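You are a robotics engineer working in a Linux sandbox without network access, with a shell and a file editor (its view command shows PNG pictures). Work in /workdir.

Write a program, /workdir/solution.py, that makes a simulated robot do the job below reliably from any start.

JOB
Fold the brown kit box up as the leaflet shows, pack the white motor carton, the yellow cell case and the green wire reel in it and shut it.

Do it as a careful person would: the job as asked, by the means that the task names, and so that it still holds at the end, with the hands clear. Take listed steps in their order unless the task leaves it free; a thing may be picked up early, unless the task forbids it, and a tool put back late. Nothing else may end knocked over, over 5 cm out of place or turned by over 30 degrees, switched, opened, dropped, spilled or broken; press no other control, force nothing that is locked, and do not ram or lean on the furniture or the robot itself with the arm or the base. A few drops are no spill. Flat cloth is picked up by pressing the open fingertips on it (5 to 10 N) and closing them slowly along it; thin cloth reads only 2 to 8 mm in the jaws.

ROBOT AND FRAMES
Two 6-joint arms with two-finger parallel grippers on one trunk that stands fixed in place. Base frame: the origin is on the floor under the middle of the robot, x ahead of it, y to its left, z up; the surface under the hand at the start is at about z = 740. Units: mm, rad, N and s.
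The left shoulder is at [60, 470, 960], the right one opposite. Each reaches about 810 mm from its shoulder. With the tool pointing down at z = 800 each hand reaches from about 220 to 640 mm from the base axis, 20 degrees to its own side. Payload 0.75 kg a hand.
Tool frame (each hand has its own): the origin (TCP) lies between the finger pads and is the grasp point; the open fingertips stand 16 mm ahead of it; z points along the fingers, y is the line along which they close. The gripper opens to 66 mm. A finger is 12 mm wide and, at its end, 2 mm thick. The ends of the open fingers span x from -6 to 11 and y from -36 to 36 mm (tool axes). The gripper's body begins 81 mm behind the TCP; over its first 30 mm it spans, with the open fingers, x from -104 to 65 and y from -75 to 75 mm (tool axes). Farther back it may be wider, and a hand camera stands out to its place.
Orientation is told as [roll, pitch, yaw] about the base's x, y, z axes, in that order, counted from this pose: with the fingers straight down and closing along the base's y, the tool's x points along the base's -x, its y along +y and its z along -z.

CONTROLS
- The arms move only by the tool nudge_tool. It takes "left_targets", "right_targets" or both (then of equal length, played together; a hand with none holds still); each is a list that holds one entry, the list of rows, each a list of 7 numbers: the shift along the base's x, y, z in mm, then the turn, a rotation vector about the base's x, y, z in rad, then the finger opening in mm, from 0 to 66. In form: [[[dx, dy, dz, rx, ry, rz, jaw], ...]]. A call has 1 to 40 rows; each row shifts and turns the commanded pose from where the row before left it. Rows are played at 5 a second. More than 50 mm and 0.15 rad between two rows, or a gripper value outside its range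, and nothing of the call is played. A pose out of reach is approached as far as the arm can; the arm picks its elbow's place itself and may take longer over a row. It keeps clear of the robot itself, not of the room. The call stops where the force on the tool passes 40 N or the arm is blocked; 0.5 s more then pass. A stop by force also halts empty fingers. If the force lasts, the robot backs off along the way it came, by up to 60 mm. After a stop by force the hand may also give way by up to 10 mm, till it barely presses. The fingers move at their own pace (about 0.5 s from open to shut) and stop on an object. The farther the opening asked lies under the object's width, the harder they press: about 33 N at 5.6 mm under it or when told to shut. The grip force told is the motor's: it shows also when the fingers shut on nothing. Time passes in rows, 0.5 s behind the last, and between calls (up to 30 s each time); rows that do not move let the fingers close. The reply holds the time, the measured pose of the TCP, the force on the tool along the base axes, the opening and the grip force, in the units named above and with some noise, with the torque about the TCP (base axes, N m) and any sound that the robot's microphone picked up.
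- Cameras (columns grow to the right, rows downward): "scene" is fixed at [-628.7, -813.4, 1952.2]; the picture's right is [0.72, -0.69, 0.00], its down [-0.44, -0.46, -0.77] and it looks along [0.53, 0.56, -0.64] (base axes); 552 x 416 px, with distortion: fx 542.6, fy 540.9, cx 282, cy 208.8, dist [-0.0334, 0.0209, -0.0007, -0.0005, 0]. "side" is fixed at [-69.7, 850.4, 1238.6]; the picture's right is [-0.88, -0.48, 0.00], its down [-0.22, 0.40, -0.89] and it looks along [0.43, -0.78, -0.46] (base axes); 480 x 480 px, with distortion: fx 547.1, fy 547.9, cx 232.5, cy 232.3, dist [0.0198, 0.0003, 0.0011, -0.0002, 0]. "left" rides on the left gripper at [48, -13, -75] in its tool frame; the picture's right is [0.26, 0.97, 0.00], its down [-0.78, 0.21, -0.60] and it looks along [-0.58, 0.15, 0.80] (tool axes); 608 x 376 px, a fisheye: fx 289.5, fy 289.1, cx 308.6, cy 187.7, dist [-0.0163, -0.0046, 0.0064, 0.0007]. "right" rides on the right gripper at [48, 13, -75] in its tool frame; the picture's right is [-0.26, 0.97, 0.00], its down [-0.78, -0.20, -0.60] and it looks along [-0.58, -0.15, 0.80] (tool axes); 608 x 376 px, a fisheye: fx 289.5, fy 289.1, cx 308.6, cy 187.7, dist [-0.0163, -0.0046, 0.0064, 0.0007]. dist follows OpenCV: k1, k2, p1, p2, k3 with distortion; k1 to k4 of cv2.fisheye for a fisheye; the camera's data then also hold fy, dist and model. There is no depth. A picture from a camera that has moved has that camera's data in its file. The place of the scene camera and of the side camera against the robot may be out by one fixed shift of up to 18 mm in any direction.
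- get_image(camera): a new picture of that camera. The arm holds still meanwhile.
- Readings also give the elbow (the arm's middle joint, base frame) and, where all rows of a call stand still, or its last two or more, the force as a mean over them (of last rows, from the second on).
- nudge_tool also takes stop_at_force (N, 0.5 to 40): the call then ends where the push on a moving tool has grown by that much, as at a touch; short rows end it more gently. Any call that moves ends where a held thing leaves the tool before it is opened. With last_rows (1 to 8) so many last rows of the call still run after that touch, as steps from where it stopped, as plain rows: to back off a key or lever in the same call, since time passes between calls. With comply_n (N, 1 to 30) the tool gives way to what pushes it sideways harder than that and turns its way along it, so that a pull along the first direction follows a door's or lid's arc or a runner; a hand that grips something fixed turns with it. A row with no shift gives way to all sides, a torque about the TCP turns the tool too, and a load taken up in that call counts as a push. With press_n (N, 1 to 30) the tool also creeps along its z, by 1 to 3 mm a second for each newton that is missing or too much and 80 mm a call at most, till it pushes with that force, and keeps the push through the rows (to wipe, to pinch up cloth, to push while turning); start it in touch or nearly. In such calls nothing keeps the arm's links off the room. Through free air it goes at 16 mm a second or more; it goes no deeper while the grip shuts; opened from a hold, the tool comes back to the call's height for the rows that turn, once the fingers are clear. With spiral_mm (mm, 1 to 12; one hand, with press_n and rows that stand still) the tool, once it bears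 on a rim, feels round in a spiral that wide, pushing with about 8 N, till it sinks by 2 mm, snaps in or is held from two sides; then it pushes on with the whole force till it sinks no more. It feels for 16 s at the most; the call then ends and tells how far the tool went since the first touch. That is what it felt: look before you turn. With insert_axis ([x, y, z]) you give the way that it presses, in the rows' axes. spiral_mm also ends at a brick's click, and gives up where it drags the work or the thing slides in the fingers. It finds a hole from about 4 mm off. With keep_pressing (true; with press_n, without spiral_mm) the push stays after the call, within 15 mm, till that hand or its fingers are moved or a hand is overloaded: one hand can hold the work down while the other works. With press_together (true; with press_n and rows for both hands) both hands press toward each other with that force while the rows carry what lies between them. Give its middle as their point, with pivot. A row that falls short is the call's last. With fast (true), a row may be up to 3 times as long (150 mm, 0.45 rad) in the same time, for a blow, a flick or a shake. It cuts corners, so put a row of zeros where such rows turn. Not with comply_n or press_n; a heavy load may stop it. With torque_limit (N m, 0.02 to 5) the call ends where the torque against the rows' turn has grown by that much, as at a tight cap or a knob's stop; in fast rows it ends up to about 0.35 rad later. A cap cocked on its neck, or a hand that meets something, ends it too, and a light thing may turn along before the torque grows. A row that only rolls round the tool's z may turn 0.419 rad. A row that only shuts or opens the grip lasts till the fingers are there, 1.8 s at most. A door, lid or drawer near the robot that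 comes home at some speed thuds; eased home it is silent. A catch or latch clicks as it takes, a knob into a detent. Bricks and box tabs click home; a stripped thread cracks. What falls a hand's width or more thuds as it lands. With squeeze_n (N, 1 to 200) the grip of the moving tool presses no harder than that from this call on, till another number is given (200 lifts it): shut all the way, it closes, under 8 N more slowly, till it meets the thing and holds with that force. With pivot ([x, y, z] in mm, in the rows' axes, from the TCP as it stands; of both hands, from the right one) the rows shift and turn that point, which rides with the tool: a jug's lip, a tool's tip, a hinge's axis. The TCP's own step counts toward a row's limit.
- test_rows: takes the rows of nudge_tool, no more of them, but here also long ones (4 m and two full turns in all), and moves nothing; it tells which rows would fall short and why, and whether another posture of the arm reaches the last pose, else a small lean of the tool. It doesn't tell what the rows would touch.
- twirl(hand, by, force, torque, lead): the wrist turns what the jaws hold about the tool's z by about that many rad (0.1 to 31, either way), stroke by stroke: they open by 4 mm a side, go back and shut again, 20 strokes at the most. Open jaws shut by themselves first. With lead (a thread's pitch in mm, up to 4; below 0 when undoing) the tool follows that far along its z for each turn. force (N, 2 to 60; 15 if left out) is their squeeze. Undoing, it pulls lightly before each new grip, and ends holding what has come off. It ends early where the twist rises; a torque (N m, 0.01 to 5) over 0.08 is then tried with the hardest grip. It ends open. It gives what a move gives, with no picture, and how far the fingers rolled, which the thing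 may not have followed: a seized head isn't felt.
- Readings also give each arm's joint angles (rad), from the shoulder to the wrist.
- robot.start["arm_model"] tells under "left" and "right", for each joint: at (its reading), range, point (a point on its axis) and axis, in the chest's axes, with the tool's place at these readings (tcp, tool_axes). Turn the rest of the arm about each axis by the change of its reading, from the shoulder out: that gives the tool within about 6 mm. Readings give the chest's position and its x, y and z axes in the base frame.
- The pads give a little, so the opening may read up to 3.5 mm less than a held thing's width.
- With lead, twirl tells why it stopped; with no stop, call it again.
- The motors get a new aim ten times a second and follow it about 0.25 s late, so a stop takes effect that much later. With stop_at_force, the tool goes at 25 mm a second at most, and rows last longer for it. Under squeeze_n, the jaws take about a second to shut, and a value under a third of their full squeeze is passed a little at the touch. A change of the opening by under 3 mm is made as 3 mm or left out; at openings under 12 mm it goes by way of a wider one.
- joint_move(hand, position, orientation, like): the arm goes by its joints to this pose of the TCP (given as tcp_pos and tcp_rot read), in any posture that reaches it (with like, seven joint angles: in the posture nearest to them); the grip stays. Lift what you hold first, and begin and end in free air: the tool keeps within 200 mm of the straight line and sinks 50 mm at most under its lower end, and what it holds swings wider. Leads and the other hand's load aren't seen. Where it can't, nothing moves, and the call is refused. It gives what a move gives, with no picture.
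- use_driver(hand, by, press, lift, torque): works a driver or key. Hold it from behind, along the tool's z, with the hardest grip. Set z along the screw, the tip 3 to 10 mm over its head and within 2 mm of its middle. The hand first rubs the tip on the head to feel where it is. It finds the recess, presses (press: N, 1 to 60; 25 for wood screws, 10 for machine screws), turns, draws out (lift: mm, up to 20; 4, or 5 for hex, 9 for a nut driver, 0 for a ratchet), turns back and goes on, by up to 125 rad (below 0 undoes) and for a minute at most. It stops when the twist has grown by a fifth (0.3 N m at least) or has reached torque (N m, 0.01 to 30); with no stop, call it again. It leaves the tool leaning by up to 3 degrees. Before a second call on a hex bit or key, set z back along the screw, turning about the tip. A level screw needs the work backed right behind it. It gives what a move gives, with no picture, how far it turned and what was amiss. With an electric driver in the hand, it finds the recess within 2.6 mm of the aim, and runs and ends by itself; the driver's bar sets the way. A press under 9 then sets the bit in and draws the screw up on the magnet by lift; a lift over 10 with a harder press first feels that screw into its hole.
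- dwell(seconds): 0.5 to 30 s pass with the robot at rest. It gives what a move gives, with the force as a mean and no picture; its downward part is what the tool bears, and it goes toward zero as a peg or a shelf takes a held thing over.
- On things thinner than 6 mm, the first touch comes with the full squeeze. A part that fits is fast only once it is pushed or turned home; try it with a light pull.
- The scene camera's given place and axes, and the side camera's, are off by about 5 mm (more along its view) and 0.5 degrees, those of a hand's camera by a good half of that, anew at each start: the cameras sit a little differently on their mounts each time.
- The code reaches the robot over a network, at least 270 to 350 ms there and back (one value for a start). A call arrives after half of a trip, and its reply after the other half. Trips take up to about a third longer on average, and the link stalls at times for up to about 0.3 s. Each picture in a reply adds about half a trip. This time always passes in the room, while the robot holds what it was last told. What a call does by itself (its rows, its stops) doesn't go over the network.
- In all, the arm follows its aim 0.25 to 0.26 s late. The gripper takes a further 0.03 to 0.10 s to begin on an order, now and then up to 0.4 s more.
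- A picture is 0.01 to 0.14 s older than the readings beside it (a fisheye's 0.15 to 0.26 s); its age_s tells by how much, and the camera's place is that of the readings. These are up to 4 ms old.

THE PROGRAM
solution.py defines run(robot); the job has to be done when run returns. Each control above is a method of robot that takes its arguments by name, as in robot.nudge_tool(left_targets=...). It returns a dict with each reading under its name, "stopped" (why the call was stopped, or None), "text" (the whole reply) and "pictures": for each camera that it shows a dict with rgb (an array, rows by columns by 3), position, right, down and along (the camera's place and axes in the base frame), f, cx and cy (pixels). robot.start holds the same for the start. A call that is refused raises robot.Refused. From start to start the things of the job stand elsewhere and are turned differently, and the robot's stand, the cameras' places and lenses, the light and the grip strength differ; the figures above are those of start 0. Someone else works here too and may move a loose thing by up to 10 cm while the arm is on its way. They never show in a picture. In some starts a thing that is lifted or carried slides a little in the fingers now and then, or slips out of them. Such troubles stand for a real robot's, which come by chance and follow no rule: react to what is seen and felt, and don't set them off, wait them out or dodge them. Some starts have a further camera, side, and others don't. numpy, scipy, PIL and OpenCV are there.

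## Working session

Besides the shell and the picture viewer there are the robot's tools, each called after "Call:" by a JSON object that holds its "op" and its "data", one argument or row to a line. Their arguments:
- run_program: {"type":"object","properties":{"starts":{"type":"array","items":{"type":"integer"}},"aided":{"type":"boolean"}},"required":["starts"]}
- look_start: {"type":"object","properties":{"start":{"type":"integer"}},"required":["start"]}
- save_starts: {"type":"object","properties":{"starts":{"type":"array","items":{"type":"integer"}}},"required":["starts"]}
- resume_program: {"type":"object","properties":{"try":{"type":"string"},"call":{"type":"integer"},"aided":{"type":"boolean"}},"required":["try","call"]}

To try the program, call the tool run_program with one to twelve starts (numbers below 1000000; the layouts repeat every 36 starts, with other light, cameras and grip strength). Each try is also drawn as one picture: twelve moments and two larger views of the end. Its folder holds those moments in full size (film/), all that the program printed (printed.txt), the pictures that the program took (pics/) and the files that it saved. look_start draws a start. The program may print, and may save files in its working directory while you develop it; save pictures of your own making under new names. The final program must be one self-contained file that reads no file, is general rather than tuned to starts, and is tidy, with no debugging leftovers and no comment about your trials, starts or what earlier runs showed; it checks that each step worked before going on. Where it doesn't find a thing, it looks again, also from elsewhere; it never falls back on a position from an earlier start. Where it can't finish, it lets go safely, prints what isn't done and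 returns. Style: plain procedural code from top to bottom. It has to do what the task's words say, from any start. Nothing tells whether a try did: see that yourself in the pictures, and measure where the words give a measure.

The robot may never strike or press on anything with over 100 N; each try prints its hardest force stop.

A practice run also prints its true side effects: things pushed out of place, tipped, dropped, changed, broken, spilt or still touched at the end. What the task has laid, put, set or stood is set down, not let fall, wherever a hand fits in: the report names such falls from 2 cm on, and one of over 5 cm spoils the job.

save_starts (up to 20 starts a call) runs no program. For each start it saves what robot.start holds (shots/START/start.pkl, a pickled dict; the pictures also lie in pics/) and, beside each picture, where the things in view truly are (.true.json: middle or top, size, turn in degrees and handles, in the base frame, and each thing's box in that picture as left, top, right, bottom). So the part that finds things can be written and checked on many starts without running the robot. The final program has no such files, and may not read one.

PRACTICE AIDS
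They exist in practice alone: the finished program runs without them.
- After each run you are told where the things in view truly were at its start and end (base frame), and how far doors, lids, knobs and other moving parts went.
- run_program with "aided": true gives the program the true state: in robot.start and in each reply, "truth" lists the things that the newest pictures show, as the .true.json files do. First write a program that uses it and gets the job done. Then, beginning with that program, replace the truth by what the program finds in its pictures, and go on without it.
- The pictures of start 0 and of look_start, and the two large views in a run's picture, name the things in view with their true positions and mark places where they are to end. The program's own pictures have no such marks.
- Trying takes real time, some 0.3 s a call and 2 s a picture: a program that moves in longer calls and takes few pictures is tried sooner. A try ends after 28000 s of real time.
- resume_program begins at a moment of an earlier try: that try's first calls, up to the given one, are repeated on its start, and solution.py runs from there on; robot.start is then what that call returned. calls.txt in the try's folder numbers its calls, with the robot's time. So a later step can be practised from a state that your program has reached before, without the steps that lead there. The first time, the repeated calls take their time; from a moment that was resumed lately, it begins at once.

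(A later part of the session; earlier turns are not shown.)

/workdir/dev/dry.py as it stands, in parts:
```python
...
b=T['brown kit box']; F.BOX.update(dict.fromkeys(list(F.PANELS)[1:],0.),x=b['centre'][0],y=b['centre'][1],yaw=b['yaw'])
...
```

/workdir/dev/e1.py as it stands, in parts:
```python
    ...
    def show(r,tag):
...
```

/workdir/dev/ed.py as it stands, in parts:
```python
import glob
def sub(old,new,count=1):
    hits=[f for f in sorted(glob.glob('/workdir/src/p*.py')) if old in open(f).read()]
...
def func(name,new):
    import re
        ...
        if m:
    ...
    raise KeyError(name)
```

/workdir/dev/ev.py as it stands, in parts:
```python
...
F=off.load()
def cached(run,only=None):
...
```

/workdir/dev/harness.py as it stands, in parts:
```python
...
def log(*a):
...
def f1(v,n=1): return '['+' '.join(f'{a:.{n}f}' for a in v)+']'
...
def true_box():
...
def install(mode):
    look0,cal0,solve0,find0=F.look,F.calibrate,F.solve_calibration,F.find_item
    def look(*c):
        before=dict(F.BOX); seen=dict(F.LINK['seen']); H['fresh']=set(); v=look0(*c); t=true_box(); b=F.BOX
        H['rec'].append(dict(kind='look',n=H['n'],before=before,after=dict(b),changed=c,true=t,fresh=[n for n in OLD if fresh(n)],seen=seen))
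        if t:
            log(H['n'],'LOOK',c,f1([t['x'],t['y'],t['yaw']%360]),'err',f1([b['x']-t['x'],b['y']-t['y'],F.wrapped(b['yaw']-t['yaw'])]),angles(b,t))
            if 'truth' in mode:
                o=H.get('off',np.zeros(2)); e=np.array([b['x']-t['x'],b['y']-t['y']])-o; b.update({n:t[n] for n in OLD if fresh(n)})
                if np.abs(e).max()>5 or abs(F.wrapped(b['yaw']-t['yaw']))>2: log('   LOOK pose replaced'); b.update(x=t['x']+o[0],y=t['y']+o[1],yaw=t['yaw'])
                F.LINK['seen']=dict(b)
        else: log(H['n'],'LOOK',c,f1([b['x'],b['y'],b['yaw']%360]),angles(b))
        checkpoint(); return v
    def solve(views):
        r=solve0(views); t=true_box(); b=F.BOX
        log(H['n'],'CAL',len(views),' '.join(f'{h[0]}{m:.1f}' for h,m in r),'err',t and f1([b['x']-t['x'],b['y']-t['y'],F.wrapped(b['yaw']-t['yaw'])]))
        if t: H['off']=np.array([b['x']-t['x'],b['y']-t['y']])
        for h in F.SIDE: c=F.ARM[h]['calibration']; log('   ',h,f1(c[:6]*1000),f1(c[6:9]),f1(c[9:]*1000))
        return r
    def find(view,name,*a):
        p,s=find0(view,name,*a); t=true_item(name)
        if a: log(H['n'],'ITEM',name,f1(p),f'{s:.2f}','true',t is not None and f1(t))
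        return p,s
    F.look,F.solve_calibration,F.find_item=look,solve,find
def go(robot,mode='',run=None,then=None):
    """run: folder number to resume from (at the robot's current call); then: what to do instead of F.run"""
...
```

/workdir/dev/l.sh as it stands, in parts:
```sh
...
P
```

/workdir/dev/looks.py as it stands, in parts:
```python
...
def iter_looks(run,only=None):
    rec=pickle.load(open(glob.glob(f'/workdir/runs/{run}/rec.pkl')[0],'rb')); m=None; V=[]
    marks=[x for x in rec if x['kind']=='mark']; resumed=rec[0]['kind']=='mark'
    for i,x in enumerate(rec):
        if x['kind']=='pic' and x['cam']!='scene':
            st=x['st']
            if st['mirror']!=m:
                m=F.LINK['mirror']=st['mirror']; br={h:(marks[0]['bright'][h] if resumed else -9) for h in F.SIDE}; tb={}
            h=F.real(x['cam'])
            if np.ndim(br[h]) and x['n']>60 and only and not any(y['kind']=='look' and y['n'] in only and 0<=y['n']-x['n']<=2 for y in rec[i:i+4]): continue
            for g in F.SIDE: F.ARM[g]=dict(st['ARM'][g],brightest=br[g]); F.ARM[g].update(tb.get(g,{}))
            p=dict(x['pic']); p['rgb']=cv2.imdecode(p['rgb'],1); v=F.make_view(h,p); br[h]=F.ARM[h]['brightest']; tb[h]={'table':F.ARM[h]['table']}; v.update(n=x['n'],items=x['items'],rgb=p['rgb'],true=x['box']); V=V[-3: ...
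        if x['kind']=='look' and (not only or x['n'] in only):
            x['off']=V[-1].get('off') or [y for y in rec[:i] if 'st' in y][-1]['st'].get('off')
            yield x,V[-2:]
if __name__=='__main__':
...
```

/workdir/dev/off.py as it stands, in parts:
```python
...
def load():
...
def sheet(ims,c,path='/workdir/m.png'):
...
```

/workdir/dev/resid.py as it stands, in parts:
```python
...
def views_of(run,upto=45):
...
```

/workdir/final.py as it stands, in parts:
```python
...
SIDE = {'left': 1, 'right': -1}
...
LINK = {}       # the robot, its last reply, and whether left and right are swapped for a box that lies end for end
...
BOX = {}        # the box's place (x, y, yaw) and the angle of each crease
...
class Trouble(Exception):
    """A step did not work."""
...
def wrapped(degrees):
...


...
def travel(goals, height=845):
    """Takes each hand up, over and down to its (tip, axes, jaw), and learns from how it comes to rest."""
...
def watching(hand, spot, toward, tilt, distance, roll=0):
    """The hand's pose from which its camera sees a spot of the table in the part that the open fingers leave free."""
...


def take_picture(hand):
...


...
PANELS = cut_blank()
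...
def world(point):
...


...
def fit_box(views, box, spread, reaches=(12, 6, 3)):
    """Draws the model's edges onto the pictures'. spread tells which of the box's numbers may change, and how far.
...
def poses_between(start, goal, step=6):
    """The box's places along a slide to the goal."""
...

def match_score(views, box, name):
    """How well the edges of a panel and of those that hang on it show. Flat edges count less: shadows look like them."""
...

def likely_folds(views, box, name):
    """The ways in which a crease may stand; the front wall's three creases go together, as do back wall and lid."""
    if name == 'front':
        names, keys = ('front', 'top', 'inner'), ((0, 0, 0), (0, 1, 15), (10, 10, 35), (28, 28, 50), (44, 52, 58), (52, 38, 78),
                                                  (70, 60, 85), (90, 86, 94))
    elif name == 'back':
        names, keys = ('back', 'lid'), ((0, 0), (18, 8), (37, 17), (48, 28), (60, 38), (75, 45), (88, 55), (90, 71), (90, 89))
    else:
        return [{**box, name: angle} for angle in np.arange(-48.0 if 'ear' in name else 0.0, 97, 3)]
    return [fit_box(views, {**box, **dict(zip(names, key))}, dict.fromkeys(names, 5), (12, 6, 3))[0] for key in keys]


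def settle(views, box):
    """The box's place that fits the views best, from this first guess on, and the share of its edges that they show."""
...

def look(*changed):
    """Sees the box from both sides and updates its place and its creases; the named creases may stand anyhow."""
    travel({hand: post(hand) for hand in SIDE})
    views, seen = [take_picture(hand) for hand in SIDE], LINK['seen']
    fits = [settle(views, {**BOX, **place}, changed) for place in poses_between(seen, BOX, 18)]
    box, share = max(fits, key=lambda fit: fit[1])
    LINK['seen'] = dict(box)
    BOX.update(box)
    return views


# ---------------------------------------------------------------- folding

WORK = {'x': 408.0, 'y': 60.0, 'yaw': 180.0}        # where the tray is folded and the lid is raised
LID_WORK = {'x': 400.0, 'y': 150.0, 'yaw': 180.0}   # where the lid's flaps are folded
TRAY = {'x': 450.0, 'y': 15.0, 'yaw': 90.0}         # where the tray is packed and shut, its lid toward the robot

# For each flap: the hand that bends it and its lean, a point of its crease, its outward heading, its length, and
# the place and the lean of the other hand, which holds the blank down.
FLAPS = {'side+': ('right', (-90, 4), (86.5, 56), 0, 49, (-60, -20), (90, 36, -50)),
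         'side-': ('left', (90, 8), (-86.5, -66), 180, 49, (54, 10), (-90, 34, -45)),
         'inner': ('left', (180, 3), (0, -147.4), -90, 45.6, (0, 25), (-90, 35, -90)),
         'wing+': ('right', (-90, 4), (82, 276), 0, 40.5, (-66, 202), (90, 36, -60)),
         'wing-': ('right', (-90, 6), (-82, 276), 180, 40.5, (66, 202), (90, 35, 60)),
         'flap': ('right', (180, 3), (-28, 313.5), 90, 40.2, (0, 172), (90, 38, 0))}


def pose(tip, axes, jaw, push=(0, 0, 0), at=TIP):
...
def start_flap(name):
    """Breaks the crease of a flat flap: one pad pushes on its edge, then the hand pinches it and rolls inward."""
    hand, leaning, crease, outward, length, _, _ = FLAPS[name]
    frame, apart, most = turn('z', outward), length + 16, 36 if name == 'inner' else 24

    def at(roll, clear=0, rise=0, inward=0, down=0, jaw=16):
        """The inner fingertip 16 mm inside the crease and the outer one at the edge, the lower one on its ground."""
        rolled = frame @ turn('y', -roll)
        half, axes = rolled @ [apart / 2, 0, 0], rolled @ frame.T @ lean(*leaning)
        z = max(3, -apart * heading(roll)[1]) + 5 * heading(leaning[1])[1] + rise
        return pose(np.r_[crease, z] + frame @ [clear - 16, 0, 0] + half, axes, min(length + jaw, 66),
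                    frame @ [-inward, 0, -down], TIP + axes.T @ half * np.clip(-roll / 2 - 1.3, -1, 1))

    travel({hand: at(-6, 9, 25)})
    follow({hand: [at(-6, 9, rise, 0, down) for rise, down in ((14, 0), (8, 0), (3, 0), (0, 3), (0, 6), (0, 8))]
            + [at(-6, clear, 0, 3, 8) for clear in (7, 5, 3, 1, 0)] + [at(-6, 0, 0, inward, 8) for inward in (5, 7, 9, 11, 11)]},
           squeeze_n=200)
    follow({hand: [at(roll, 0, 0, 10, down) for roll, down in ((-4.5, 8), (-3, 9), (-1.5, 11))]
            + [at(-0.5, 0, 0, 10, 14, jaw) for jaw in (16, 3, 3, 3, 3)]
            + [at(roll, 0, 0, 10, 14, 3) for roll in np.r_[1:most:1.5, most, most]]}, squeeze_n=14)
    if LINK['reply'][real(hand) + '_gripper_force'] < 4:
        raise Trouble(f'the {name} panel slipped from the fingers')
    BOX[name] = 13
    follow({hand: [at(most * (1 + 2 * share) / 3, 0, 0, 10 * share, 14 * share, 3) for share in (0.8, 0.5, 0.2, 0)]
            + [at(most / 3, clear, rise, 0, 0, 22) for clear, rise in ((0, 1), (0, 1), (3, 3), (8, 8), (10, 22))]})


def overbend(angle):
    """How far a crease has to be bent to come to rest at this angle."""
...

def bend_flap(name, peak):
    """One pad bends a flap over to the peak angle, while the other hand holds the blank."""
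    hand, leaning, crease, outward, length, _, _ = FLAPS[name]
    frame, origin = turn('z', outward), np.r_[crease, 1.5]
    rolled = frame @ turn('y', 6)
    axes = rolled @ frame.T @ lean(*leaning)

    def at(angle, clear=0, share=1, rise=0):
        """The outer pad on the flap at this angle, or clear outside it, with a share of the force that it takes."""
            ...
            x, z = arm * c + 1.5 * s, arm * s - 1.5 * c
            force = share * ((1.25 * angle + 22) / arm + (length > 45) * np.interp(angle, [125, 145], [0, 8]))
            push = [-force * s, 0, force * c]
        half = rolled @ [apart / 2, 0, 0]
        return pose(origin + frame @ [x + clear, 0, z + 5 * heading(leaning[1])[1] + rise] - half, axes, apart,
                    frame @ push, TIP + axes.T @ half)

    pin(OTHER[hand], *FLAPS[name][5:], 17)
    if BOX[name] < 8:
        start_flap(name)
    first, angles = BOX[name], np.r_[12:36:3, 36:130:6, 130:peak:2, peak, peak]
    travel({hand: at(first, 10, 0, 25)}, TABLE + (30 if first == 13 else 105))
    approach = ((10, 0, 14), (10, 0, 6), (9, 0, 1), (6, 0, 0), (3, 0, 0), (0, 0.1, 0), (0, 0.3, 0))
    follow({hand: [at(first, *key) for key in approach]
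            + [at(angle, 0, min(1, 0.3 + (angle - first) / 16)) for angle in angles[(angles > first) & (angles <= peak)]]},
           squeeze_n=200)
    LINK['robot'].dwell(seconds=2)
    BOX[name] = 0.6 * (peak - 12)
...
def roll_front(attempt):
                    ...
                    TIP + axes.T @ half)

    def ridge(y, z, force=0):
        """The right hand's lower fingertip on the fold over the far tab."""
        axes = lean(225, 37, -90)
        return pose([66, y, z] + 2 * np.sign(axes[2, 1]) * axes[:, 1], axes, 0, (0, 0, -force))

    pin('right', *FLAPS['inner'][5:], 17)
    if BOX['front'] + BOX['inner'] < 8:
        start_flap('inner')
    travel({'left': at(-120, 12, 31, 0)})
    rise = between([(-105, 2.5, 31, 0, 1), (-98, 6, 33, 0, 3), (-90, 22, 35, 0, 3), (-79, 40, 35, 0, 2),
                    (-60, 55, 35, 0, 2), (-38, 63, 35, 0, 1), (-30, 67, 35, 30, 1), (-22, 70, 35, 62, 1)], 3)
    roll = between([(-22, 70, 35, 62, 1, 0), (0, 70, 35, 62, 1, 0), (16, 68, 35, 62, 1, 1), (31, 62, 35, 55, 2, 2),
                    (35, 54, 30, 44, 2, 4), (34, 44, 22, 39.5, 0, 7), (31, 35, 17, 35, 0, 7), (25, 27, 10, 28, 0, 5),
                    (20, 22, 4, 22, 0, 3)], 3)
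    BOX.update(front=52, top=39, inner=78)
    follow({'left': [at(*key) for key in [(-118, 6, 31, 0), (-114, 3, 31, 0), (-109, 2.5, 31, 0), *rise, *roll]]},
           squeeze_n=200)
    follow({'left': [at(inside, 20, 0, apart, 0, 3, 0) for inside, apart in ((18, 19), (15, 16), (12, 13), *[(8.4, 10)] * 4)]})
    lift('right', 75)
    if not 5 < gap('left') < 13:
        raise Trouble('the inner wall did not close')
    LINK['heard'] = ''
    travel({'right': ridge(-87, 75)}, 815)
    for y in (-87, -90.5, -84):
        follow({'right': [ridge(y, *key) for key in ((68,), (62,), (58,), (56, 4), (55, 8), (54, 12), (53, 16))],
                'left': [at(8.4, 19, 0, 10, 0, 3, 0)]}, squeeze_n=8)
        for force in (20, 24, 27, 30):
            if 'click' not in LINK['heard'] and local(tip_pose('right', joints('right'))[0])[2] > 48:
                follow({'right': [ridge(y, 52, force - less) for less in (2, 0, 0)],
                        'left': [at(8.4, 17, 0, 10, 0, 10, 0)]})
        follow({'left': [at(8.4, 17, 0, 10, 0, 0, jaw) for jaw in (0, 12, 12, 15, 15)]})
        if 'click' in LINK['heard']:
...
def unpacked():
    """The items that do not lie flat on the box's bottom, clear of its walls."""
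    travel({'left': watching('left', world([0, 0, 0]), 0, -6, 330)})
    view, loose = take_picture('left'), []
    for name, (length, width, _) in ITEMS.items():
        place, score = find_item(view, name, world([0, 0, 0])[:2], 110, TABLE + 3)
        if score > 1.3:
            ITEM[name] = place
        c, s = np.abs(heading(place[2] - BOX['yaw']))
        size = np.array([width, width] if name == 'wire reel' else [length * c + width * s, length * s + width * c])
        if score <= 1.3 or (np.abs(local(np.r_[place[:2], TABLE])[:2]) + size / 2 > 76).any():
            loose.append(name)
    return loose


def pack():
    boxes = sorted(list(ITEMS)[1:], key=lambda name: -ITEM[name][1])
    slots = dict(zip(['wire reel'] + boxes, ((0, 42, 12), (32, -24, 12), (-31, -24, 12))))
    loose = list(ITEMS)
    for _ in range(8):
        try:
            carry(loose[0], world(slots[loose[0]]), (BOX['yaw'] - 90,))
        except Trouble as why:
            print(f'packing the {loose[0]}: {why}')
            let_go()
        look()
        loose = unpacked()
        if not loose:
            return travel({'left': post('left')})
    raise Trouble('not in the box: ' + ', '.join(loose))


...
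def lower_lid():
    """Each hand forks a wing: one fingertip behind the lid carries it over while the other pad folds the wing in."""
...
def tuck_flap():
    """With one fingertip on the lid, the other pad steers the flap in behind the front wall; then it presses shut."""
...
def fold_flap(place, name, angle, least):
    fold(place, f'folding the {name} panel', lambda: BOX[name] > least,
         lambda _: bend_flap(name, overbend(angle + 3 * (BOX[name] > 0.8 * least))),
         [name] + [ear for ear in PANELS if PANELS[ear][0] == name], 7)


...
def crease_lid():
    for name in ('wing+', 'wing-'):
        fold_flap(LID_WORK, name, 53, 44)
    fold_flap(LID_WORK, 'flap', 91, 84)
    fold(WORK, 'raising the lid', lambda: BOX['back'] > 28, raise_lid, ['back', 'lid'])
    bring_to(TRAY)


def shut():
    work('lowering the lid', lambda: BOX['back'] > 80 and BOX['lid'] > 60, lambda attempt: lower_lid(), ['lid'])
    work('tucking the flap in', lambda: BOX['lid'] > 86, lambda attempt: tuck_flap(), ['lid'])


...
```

```bash
cd /workdir/dev; cat > t.py <<'P'
from ev import *
rng=np.random.default_rng(0); good=[]; bad=[]; conv=[]
for run in ('077_start14','077_start8','083_start14','061_start5'):
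    for k,(x,V) in enumerate(cached(run)):
        t=x['true']; o=x['off']; b=dict(x['before']); tr=np.array([t['x']+o[0],t['y']+o[1],t['yaw']])
        def err(f): return max(np.hypot(f['x']-tr[0],f['y']-tr[1]),2*abs(F.wrapped(f['yaw']-tr[2])))
        f,sh=F.settle(V,b); 
        if err(f)>4: print(run,x['n'],'from expected: off',round(err(f)),f'{sh:.2f}','start off',round(b['x']-tr[0]),round(b['y']-tr[1]),round(F.wrapped(b['yaw']-tr[2])))
        if k%2: continue
        for _ in range(8):
            d=rng.uniform(-1,1,3)*[45,45,18]; f,sh=F.settle(V,{**b,'x':tr[0]+d[0],'y':tr[1]+d[1],'yaw':tr[2]+d[2]}); (good if err(f)<4 else bad).append(sh); conv.append((np.hypot(*d[:2]),abs(d[2]),err(f)<4))
print('good',np.percentile(good,[0,5,25,50,100]),len(good)); print('bad',np.percentile(bad,[0,50,90,98,100]),len(bad)); c=np.array(conv)
for lo,hi in((0,20),(20,35),(35,70)): print(lo,hi,[round(c[(c[:,0]>=lo)&(c[:,0]<hi)&(c[:,1]>=a)&(c[:,1]<a+6),2].mean(),2) for a in(0,6,12)])
P
python t.py
```

```text
083_start14 294 from expected: off 4 0.91 start off -3 4 -1
good [0.67 0.87 0.89 0.9  0.94] 287
bad [0.39 0.57 0.66 0.7  0.78] 49
0 20 [np.float64(1.0), np.float64(1.0), np.float64(0.94)]
20 35 [np.float64(1.0), np.float64(0.98), np.float64(0.87)]
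35 70 [np.float64(0.94), np.float64(0.77), np.float64(0.53)]
```

```bash
cd /workdir; W=150 sh dev/l.sh 083/14 'ITEM' 300 345; cd dev; cat > t.py <<'P'
from resid import *
V=views_of('083_start14',345) if 0 else None
import looks
rec=pickle.load(open('/workdir/runs/083_start14/rec.pkl','rb'))
P=[x for x in rec if x['kind']=='pic' and x['at'].startswith('unpacked')][:2]
print([x['n'] for x in P])
off.sheet([cv2.resize(cv2.imdecode(x['pic']['rgb'],1)[::-1,::-1,::-1],None,fx=1.5,fy=1.5,interpolation=cv2.INTER_CUBIC) for x in P],2)
P
python t.py
```

```text
== 083_start14
303 ITEM wire reel [354 365 -10] 1.99 true [361 366 20 754 0]
314 ITEM wire reel [402 5.8 -19] 1.43 true [411 8 36 757 0]
314 ITEM motor carton [405.7 19.8 104] 0.94 true [518 373 -179 755 0]
314 ITEM cell case [573.2 121.4 84] 0.56 true [310 -430 0 751 0]
316 ITEM motor carton [511 370.5 0] 1.92 true [518 373 -179 755 0]
327 ITEM wire reel [402.6 6.5 -2] 1.28 true [411 8 36 757 0]
327 ITEM motor carton [468.3 37.5 2] 1.90 true [478 40 -178 758 0]
327 ITEM cell case [573.8 121.6 80] 0.55 true [310 -430 0 751 0]
329 ITEM wire reel [402.5 5.8 1] 1.77 true [411 8 36 757 0]
337 ITEM wire reel [391 10.3 14] 0.98 true [400 12 34 757 0]
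337 ITEM motor carton [466.5 29.7 0] 2.04 true [475 32 -180 758 0]
337 ITEM cell case [466.1 30.7 0] 0.57 true [310 -430 0 751 0]
339 ITEM wire reel [391.1 10.7 4] 1.84 true [400 12 34 757 0]
[314, 327]
```

View /workdir/m.png

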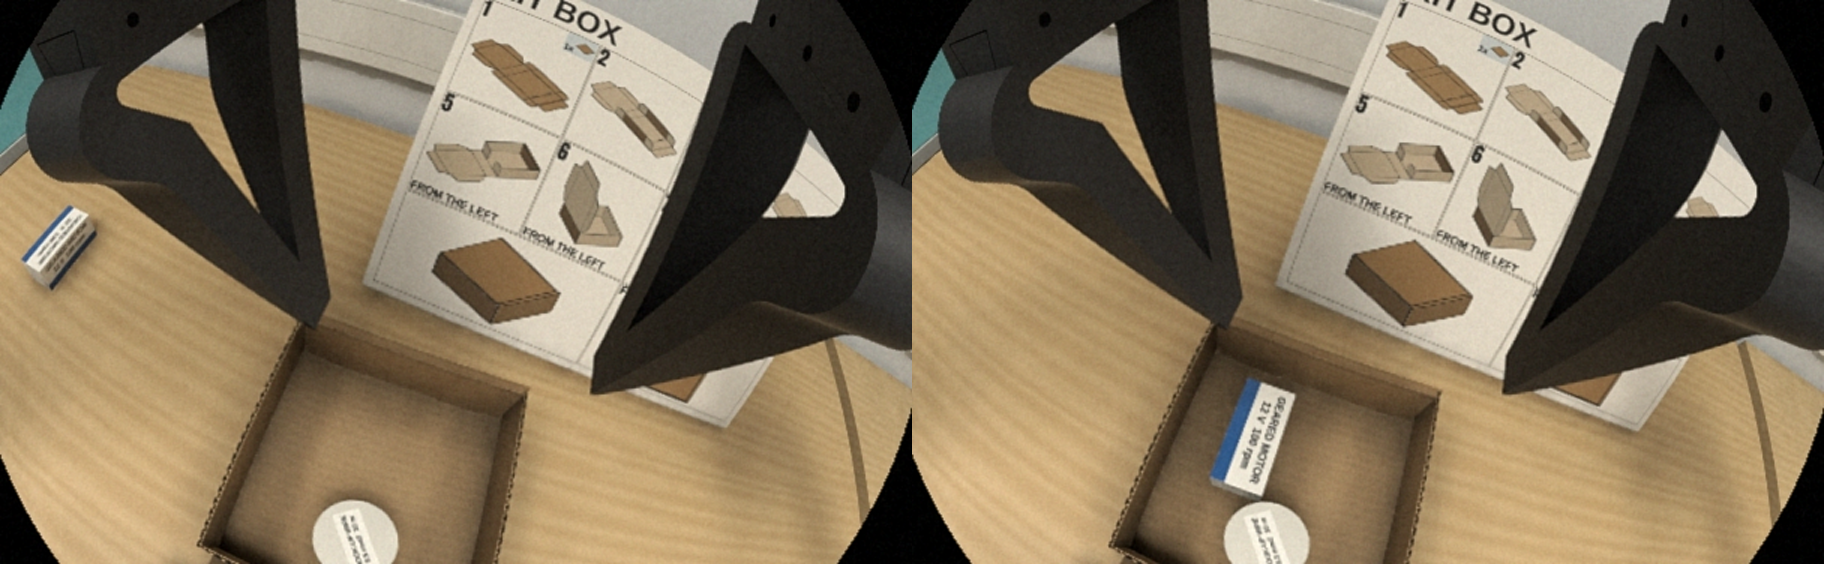

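```bash
cd /workdir/dev; cat > t.py <<'P'
from ed import *
func('post','''
def post(hand, toward=90):
    """Where a hand waits, out of the other's way and with the box in view."""
    return watching(hand, (410, 10 + 140 * SIDE[hand]), -toward * SIDE[hand], 18, 400)
''')
func('likely_folds','''
def likely_folds(views, box, name):
    """The ways in which a crease may stand; the front wall's three creases go together, as do back wall and lid."""
    if name == 'front':
        names = 'front', 'top', 'inner'
        keys = [(0, 0, 0), (0, 1, 15), (15, 15, 40), (44, 52, 58), (52, 38, 78)] + [(90, 86, 94)] * (box[name] > 80)
    elif name == 'back':
        names = 'back', 'lid'
        keys = [(0, 0), (18, 8), (37, 17), (48, 28), (60, 38), (75, 45), (88, 55), (90, 71), (90, 89)]
    else:
        return [{**box, name: angle} for angle in np.arange(-48.0 if 'ear' in name else 0.0, 97, 3)]
    return [fit_box(views, {**box, **dict(zip(names, key))}, dict.fromkeys(names, 4), (10, 6, 3))[0] for key in keys]
''')
func('settle','''
def locate(views):
    """The box where it should be, else on its way there, else anywhere near; and the share of its edges that show."""
    steps = sorted(np.mgrid[-100:101:50, -100:101:50, -22:23:22].reshape(3, -1).T, key=np.linalg.norm)
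    around = [{key: BOX[key] + change for key, change in zip(('x', 'y', 'yaw'), step)} for step in steps]
    best = BOX, 0
    for place in around[:1] + poses_between(BOX, LINK['seen'], 30) + around[1:]:
        box, _, found, count = fit_box(views, {**BOX, **place}, {'x': 20, 'y': 20, 'yaw': 6}, (24, 12, 6, 3))
        best = max(best, (box, found / (count + 10)), key=lambda fit: fit[1])
        if best[1] > 0.83:
            break
    return best
''')
func('look','''
def look(*changed):
    """Sees the box from both sides and updates its place and its creases; the named creases may stand anyhow."""
    for headings in ((45, 90) if changed else (90,), (20, 60, 90)):
        views = []
        for toward in headings:
            travel({hand: post(hand, toward) for hand in SIDE})
            views += [take_picture(hand) for hand in SIDE]
        box = locate(views)[0]
        for name in changed:
            box = max(likely_folds(views, box, name), key=lambda guess: match_score(views, guess, name))
        spread = {'x': 10, 'y': 10, 'yaw': 3, **{name: 2 for name in list(PANELS)[1:] if abs(box[name]) > 20}}
        box, _, found, count = fit_box(views, box, spread, (6, 3))
        if found > 0.75 * count:
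            LINK['seen'] = dict(box)
            BOX.update(box)
            return views
    raise Trouble('the box is not to be seen')


def glance(hand):
    """Corrects the box's place from where this hand stands."""
    box, _, found, count = fit_box([take_picture(hand)], BOX, {'x': 6, 'y': 6, 'yaw': 1}, (16, 8, 4, 3))
    if found < 0.7 * count:
        raise Trouble('the box is not where it was')
    BOX.update(box)
''')
sub("""    travel({hand: at(-6, 9, 25)})
""","""    travel({hand: at(-6, 0, 105)})
    glance(hand)
    travel({hand: at(-6, 9, 25)})
""")
sub("for jaw in (16, 3, 3, 3, 3)]","for jaw in (16, 1, 1, 1, 1)]")
sub("at(roll, 0, 0, 10, 14, 3) for roll","at(roll, 0, 0, 10, 14, 1) for roll")
sub("14 * share, 3) for share","14 * share, 1) for share")
sub("def bend_flap(name, peak):","def bend_flap(name, peak, attempt):")
sub("    if BOX[name] < 8:\n","    if BOX[name] < 20 + 20 * (attempt % 2):\n")
sub("lambda _: bend_flap(name, overbend(angle + 3 * (BOX[name] > 0.8 * least))),","lambda attempt: bend_flap(name, overbend(angle + 3 * (BOX[name] > 0.8 * least)), attempt),")
sub("    if BOX['front'] + BOX['inner'] < 8:\n","    LINK['heard'] = ''\n    if BOX['front'] + BOX['inner'] < 22:\n")
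sub("    LINK['heard'] = ''\n    travel({'right': ridge","    travel({'right': ridge")
sub("raise_lid, ['back', 'lid'])","raise_lid, ['back'])")
sub("lower_lid(), ['lid'])","lower_lid(), ['back'])")
sub("tuck_flap(), ['lid'])","tuck_flap(), ['back'])")
sub("watching('left', world([0, 0, 0]), 0, -6, 330)","watching('left', world([0, 35, 0]), 0, -9, 340)")
sub("size / 2 > 76).any()","size / 2 > 80).any()")
sub("((0, 42, 12), (32, -24, 12), (-31, -24, 12))","((0, 44, 12), (32, -28, 12), (-31, -28, 12))")
P
python t.py; cat > t.py <<'P'
s=open('harness.py').read()
s=s.replace("    F.look,F.solve_calibration,F.find_item=look,solve,find","""    def glance(h):
        b0=dict(F.BOX)
        try: glance0(h)
        finally:
            t=true_box(); b=F.BOX; o=H.get('off',np.zeros(2))
            log(H['n'],'GLANCE',h,'moved',f1([b[k]-b0[k] for k in('x','y','yaw')]),'err',t and f1([b['x']-t['x']-o[0],b['y']-t['y']-o[1],F.wrapped(b['yaw']-t['yaw'])]))
    glance0=F.glance; F.glance=glance
    F.look,F.solve_calibration,F.find_item=look,solve,find""")
s=s.replace("H['fresh']=set(); v=look0(*c)","H['fresh']=set(); v=look0(*c)")
open('harness.py','w').write(s)
s=open('looks.py').read().replace("V=V[-3:]+[v]","V=V[-5:]+[v]").replace("yield x,V[-2:]","yield x,[v for v in V if v['n']>=x['n']-(4 if x['changed'] and run>'087' else 1)]")
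open('looks.py','w').write(s)
P
python t.py; cat dry.py | head -50; python dry.py
```

```text
"""kinematic dry run of the folding and packing steps with a perfect look: python dev/dry.py [dx dy dyaw]"""
import sys,os; sys.path.insert(0,'/workdir/dev')
import numpy as np, off, cam, mock, coll
F=off.load(); os.makedirs('/tmp/mock',exist_ok=True); os.chdir('/tmp/mock')
d=[float(a) for a in sys.argv[1:4]] or [0,0,0]; s=int(sys.argv[4]) if len(sys.argv)>4 else 14
st=cam.start(s); T=cam.truth(s); m=mock.Mock(st,[]); import traceback,builtins
def pr(*a): f=[x for x in traceback.extract_stack() if x.filename.endswith('final.py') and x.name not in('follow','travel','lift')]; builtins.print(f[-1].name,f[-1].lineno,*a[2:])
mock.print=pr
F.LINK.update(robot=m,reply=st,heard=''); F.take_over(1)
def gap(h):
    n=[x.name for x in traceback.extract_stack()]
    if 'start_flap' in n: return 55
    if 'check_hold' in n: return sys._getframe(1).f_locals['width']
    return 3 if 'fold_ear' in n else 9
F.gap=gap
from scipy.spatial import cKDTree
CELLS=np.argwhere(F.PANEL_MAP[::4,::4]<255)*4; CP=F.PANEL_MAP[CELLS[:,0],CELLS[:,1]]; CX=np.c_[CELLS[:,::-1]-400.,np.zeros(len(CELLS))]; fol0=F.follow
def follow(paths,**k):
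    n=max(len(p) for p in paths.values()); P={h:(paths[h]+paths[h][-1:]*n)[:n] if h in paths else [(*F.aim(h),F.ARM[h]['jaw'])]*n for h in F.SIDE}
    A,O=F.placed(F.BOX); tree=cKDTree(np.einsum('nij,nj->ni',A[CP],CX)+O[CP]); w=(99,); b=(99,); low=(99,); q2=0
    for i in range(n):
        C={h:coll.parts(h,P[h][i][0]-P[h][i][1]@F.TIP,P[h][i][1],P[h][i][2]) for h in F.SIDE}; w=min(w,coll.handgap(C['left'],C['right']))
        for h in paths:
            for part,v in C[h].items():
                if part[0]!='f': dd,j=tree.query(v); b=min(b,(dd.min(),h,part,list(F.PANELS)[CP[j[dd.argmin()]]])); low=min(low,(v[:,2].min()-740,h,part))
    out=[t%v for t,v,lim in (('aim hands %.0f %s %s',w,20),('box %.0f %s %s %s',b,10),('low %.0f %s %s',low,12)) if v[0]<lim] 
    if out: pr(0,0,out)
    return fol0(paths,**k)
F.follow=follow; st['left_gripper_force']=st['right_gripper_force']=10; m.start.update(st)
F.take_picture=lambda h:None; F.fit_box=lambda v,b,*a:(b,0,100,100); look0=F.look
def look(*c):
    if F.BOX['front']>40: F.BOX.update(front=90,top=90,inner=90)
    if any(F.lies_at(p,1,1) for p in (F.WORK,F.LID_WORK,F.TRAY)):
        for k,v in zip(('x','y','yaw'),d): F.BOX[k]+=v
    F.travel({h:F.post(h) for h in F.SIDE})
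F.look=look; F.find_item=lambda v,n,*a:(F.ITEM[n],2)
b=T['brown kit box']; F.BOX.update(dict.fromkeys(list(F.PANELS)[1:],0.),x=b['centre'][0],y=b['centre'][1],yaw=b['yaw'])
for n,k in {'wire reel':'green wire reel','motor carton':'white motor carton','cell case':'yellow cell case'}.items(): F.ITEM[n]=np.r_[T[k]['centre'][:2],T[k]['yaw']]
F.LINK['seen']=dict(F.BOX); F.look(); F.fold_tray(); F.crease_lid(); F.pack(); F.shut(); print('ok',m.n,'calls',round(m.t))
start_flap 890 ['aim hands 19 d405 wrist']
bend_flap 932 ['aim hands 19 d405 rail']
bend_flap 939 ['aim hands 20 d405 rail']
raise_lid 1056 ['aim hands 20 rail f-']
slide_tray 1069 ['box 9 left wrist wing+']
ok 197 calls 504
```

```bash
cd /workdir; cat > solution.py <<'P'
import sys; sys.path.insert(0,'/workdir/dev')
import harness
def run(robot): harness.go(robot,'')
P
```

```text
(no output)
```

Call:
{"op": "run_program", "data": {
  "starts": [1,2,3],
  "aided": true
}}

```text
start 1: the program ran to its end; ended at 1132 s after 403 calls; force stops 0; side effects: none; picture: runs/087_start1/film.png
truly, at the start (base frame, mm): brown kit box middle [446.0, 82.0, 741.0], turned 168.0 degrees; white motor carton middle [637.0, 466.0, 755.0], turned 142.0 degrees; brown kit box inside top [446.0, 80.0, 743.0], turned 168.0 degrees; yellow cell case middle [535.0, -374.0, 751.0], turned -113.0 degrees; green wire reel middle [513.0, 460.0, 754.0], turned 64.0 degrees; brown kit box inner wall middle [482.0, 249.0, 741.0], turned to 0.0 degrees (shut 90.0, open 0.0); brown kit box wall top middle [477.0, 223.0, 741.0], turned to -0.0 degrees (shut 90.0, open 0.0); brown kit box right front ear middle [362.0, 220.0, 741.0], turned to -0.0 degrees (shut 90.0, open 0.0); brown kit box front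 wall middle [471.0, 195.0, 741.0], turned to -0.0 degrees (shut 90.0, open 0.0); brown kit box right back ear middle [313.0, -8.0, 741.0], turned to 0.0 degrees (shut 90.0, open 0.0); brown kit box back wall middle [421.0, -32.0, 741.0], turned to -0.0 degrees (shut 90.0, open 0.0); brown kit box right lid wing middle [298.0, -122.0, 741.0], turned to 0.0 degrees (shut 90.0, open 0.0); brown kit box lid middle [398.0, -140.0, 741.0], turned to 0.0 degrees (shut 90.0, open 0.0); brown kit box left front ear middle [579.0, 173.0, 741.0], turned to -0.0 degrees (shut 90.0, open 0.0); brown kit box right side middle [337.0, 105.0, 741.0], turned to 0.0 degrees (shut 90.0, open 0.0); brown kit box left back ear middle [530.0, -55.0, 741.0], turned to 0.0 degrees (shut 90.0, open 0.0)
truly, at the end (base frame, mm): brown kit box middle [455.0, 18.0, 741.0], turned 90.0 degrees; white motor carton middle [476.0, 50.0, 758.0], turned -179.0 degrees; brown kit box inside top [453.0, 18.0, 743.0], turned 90.0 degrees; yellow cell case middle [475.0, -14.0, 754.0], turned -179.0 degrees; green wire reel middle [408.0, 17.0, 757.0], turned 63.0 degrees; brown kit box right lid wing middle [329.0, 117.0, 868.0], turned to 24.9 degrees (shut 90.0, open 0.0); brown kit box left lid wing middle [330.0, -81.0, 868.0], turned to 27.8 degrees (shut 90.0, open 0.0); brown kit box lid flap middle [333.0, 18.0, 950.0], turned to 95.4 degrees (shut 90.0, open 0.0); brown kit box right side middle [455.0, 105.0, 766.0], turned to 89.1 degrees (shut 90.0, open 0.0); brown kit box left side middle [455.0, -68.0, 766.0], turned to 90.9 degrees (shut 90.0, open 0.0); brown kit box lid middle [321.0, 18.0, 864.0], turned to 37.6 degrees (shut 90.0, open 0.0); brown kit box right back ear middle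 [365.0, 77.0, 766.0], turned to 87.2 degrees (shut 90.0, open 0.0); brown kit box left back ear middle [366.0, -41.0, 766.0], turned to 88.1 degrees (shut 90.0, open 0.0); brown kit box right front ear middle [543.0, 75.0, 766.0], turned to 89.6 degrees (shut 90.0, open 0.0); brown kit box left front ear middle [543.0, -39.0, 766.0], turned to 89.6 degrees (shut 90.0, open 0.0); brown kit box wall top middle [543.0, 18.0, 791.0], turned to 86.0 degrees (shut 90.0, open 0.0)
truly, parts that move: brown kit box inner wall turns from 90 (shut) to 0 (open) degrees: 0 at the start, 0 to 110.5 on the way, 93.1 at the end; brown kit box wall top turns from 90 (shut) to 0 (open) degrees: -0 at the start, -0.4 to 93 on the way, 86 at the end; brown kit box right front ear turns from 90 (shut) to 0 (open) degrees: -0 at the start, -77.1 to 155 on the way, 89.6 at the end; brown kit box front wall turns from 90 (shut) to 0 (open) degrees: -0 at the start, -8.4 to 90 on the way, 89.4 at the end; brown kit box right back ear turns from 90 (shut) to 0 (open) degrees: 0 at the start, -77 to 153.9 on the way, 87.2 at the end; brown kit box back wall turns from 90 (shut) to 0 (open) degrees: -0 at the start, -1.2 to 91.1 on the way, 46.9 at the end; brown kit box right lid wing turns from 90 (shut) to 0 (open) degrees: 0 at the start, 0 to 87.8 on the way, 24.9 at the end; brown kit box lid turns from 90 (shut) to 0 (open) degrees: 0 at the start, -1.1 to 75.3 on the way, 37.6 at the end
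folding the wing+ panel: the wing+ panel slipped from the fingers
packing the motor carton: the motor carton is not in the fingers
tucking the flap in: the left hand cannot reach the place
Not done: tucking the flap in did not work.

start 2: the program ran to its end; ended at 1214 s after 433 calls; force stops 1, the hardest at 40 N; side effects: none; picture: runs/087_start2/film.png
truly, at the start (base frame, mm): brown kit box middle [444.0, 108.0, 741.0], turned 154.0 degrees; white motor carton middle [338.0, 338.0, 755.0], turned -93.0 degrees; brown kit box inside top [443.0, 106.0, 743.0], turned 154.0 degrees; yellow cell case middle [401.0, -481.0, 751.0], turned -117.0 degrees; green wire reel middle [618.0, 366.0, 754.0], turned 153.0 degrees; brown kit box right side middle [344.0, 156.0, 741.0], turned to 0.0 degrees (shut 90.0, open 0.0); brown kit box right front ear middle [396.0, 262.0, 741.0], turned to -0.0 degrees (shut 90.0, open 0.0); brown kit box front wall middle [495.0, 212.0, 741.0], turned to -0.0 degrees (shut 90.0, open 0.0); brown kit box wall top middle [507.0, 237.0, 741.0], turned to -0.0 degrees (shut 90.0, open 0.0); brown kit box inner wall middle [519.0, 262.0, 741.0], turned to 0.0 degrees (shut 90.0, open 0.0); brown kit box right back ear middle [293.0, 52.0, 741.0], turned to 0.0 degrees (shut 90.0, open 0.0); brown kit box right lid wing middle [252.0, -55.0, 741.0], turned to 0.0 degrees (shut 90.0, open 0.0); brown kit box lid middle [344.0, -97.0, 741.0], turned to 0.0 degrees (shut 90.0, open 0.0); brown kit box back wall middle [393.0, 3.0, 741.0], turned to -0.0 degrees (shut 90.0, open 0.0); brown kit box lid flap middle [297.0, -192.0, 741.0], turned to 0.0 degrees (shut 90.0, open 0.0); brown kit box left side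 middle [544.0, 59.0, 741.0], turned to 0.0 degrees (shut 90.0, open 0.0)
truly, at the end (base frame, mm): brown kit box middle [463.0, 17.0, 741.0], turned 89.0 degrees; white motor carton middle [483.0, 50.0, 758.0], turned 180.0 degrees; brown kit box inside top [461.0, 17.0, 743.0], turned 89.0 degrees; yellow cell case middle [478.0, -16.0, 754.0], turned 179.0 degrees; green wire reel middle [415.0, 18.0, 757.0], turned 167.0 degrees; brown kit box right lid wing middle [338.0, 118.0, 867.0], turned to 27.4 degrees (shut 90.0, open 0.0); brown kit box left lid wing middle [335.0, -80.0, 867.0], turned to 28.4 degrees (shut 90.0, open 0.0); brown kit box lid flap middle [338.0, 19.0, 951.0], turned to 90.8 degrees (shut 90.0, open 0.0); brown kit box right side middle [464.0, 103.0, 766.0], turned to 90.2 degrees (shut 90.0, open 0.0); brown kit box left side middle [461.0, -69.0, 766.0], turned to 90.9 degrees (shut 90.0, open 0.0); brown kit box lid middle [328.0, 19.0, 863.0], turned to 37.1 degrees (shut 90.0, open 0.0); brown kit box right back ear middle [374.0, 77.0, 766.0], turned to 87.7 degrees (shut 90.0, open 0.0); brown kit box left back ear middle [373.0, -40.0, 766.0], turned to 88.3 degrees (shut 90.0, open 0.0); brown kit box left front ear middle [550.0, -41.0, 766.0], turned to 89.6 degrees (shut 90.0, open 0.0); brown kit box right front ear middle [552.0, 73.0, 766.0], turned to 89.6 degrees (shut 90.0, open 0.0); brown kit box back wall middle [354.0, 19.0, 759.0], turned to 46.5 degrees (shut 90.0, open 0.0)
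truly, parts that move: brown kit box right side turns from 90 (shut) to 0 (open) degrees: 0 at the start, 0 to 159.9 on the way, 90.2 at the end; brown kit box right front ear turns from 90 (shut) to 0 (open) degrees: -0 at the start, -75.2 to 154.5 on the way, 89.6 at the end; brown kit box front wall turns from 90 (shut) to 0 (open) degrees: -0 at the start, -7.9 to 90.7 on the way, 89.5 at the end; brown kit box wall top turns from 90 (shut) to 0 (open) degrees: -0 at the start, -0.2 to 92.5 on the way, 80.5 at the end; brown kit box inner wall turns from 90 (shut) to 0 (open) degrees: 0 at the start, 0 to 137.3 on the way, 98.5 at the end; brown kit box right back ear turns from 90 (shut) to 0 (open) degrees: 0 at the start, -75.1 to 154.6 on the way, 87.7 at the end; brown kit box right lid wing turns from 90 (shut) to 0 (open) degrees: 0 at the start, 0 to 87.3 on the way, 27.4 at the end; brown kit box lid turns from 90 (shut) to 0 (open) degrees: 0 at the start, -1.1 to 74.8 on the way, 37.1 at the end
moving the motor carton aside: the motor carton is not in the fingers
folding the wing+ panel: the wing+ panel slipped from the fingers
folding the wing+ panel: stopped in row 12 (right hand): the force on the tool passed its limit at 40 N (the readings are from after the stop); the commanded pose is now the measured one
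Not done: tucking the flap in did not work.

start 3: the program ran to its end; ended at 1126 s after 381 calls; force stops 0; side effects: none; picture: runs/087_start3/film.png
truly, at the start (base frame, mm): brown kit box middle [480.0, 70.0, 741.0], turned 148.0 degrees; white motor carton middle [461.0, 416.0, 755.0], turned -14.0 degrees; brown kit box inside top [479.0, 69.0, 743.0], turned 148.0 degrees; yellow cell case middle [417.0, -436.0, 751.0], turned -123.0 degrees; green wire reel middle [447.0, 294.0, 754.0], turned 146.0 degrees; brown kit box right lid wing middle [272.0, -72.0, 741.0], turned to 0.0 degrees (shut 90.0, open 0.0); brown kit box right back ear middle [324.0, 31.0, 741.0], turned to 0.0 degrees (shut 90.0, open 0.0); brown kit box lid middle [359.0, -123.0, 741.0], turned to -0.0 degrees (shut 90.0, open 0.0); brown kit box back wall middle [418.0, -29.0, 741.0], turned to -0.0 degrees (shut 90.0, open 0.0); brown kit box right front ear middle [448.0, 228.0, 741.0], turned to -0.0 degrees (shut 90.0, open 0.0); brown kit box right side middle [386.0, 129.0, 741.0], turned to 0.0 degrees (shut 90.0, open 0.0); brown kit box lid flap middle [303.0, -213.0, 741.0], turned to 0.0 degrees (shut 90.0, open 0.0); brown kit box left lid wing middle [443.0, -179.0, 741.0], turned to 0.0 degrees (shut 90.0, open 0.0); brown kit box left back ear middle [513.0, -87.0, 741.0], turned to 0.0 degrees (shut 90.0, open 0.0); brown kit box front wall middle [542.0, 169.0, 741.0], turned to -0.0 degrees (shut 90.0, open 0.0); brown kit box wall top middle [556.0, 192.0, 741.0], turned to -0.0 degrees (shut 90.0, open 0.0)
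truly, at the end (base frame, mm): brown kit box middle [466.0, 18.0, 741.0], turned 92.0 degrees; white motor carton middle [490.0, 51.0, 758.0], turned 2.0 degrees; brown kit box inside top [465.0, 18.0, 743.0], turned 92.0 degrees; yellow cell case middle [492.0, -14.0, 754.0], turned -179.0 degrees; green wire reel middle [421.0, 16.0, 757.0], turned -167.0 degrees; brown kit box left lid wing middle [347.0, -86.0, 868.0], turned to 18.8 degrees (shut 90.0, open 0.0); brown kit box right lid wing middle [341.0, 114.0, 868.0], turned to 21.0 degrees (shut 90.0, open 0.0); brown kit box lid flap middle [353.0, 15.0, 949.0], turned to 97.3 degrees (shut 90.0, open 0.0); brown kit box right side middle [464.0, 105.0, 766.0], turned to 89.9 degrees (shut 90.0, open 0.0); brown kit box left side middle [469.0, -69.0, 766.0], turned to 88.7 degrees (shut 90.0, open 0.0); brown kit box lid middle [338.0, 14.0, 864.0], turned to 39.6 degrees (shut 90.0, open 0.0); brown kit box right back ear middle [375.0, 74.0, 766.0], turned to 88.0 degrees (shut 90.0, open 0.0); brown kit box left back ear middle [379.0, -44.0, 767.0], turned to 88.4 degrees (shut 90.0, open 0.0); brown kit box right front ear middle [553.0, 78.0, 766.0], turned to 89.6 degrees (shut 90.0, open 0.0); brown kit box left front ear middle [557.0, -37.0, 767.0], turned to 89.6 degrees (shut 90.0, open 0.0); brown kit box wall top middle [555.0, 21.0, 791.0], turned to 79.3 degrees (shut 90.0, open 0.0)
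truly, parts that move: brown kit box right lid wing turns from 90 (shut) to 0 (open) degrees: 0 at the start, -0.3 to 89.3 on the way, 21 at the end; brown kit box right back ear turns from 90 (shut) to 0 (open) degrees: 0 at the start, -77.5 to 154.6 on the way, 88 at the end; brown kit box lid turns from 90 (shut) to 0 (open) degrees: -0 at the start, -1 to 78.5 on the way, 39.6 at the end; brown kit box back wall turns from 90 (shut) to 0 (open) degrees: -0 at the start, -1.6 to 91.5 on the way, 47.6 at the end; brown kit box right front ear turns from 90 (shut) to 0 (open) degrees: -0 at the start, -77.5 to 154.1 on the way, 89.6 at the end; brown kit box right side turns from 90 (shut) to 0 (open) degrees: 0 at the start, -0.4 to 160.6 on the way, 89.9 at the end; brown kit box lid flap turns from 90 (shut) to 0 (open) degrees: 0 at the start, 0 to 168 on the way, 97.3 at the end; brown kit box left lid wing turns from 90 (shut) to 0 (open) degrees: 0 at the start, 0 to 98.7 on the way, 18.8 at the end
Not done: tucking the flap in did not work.
```

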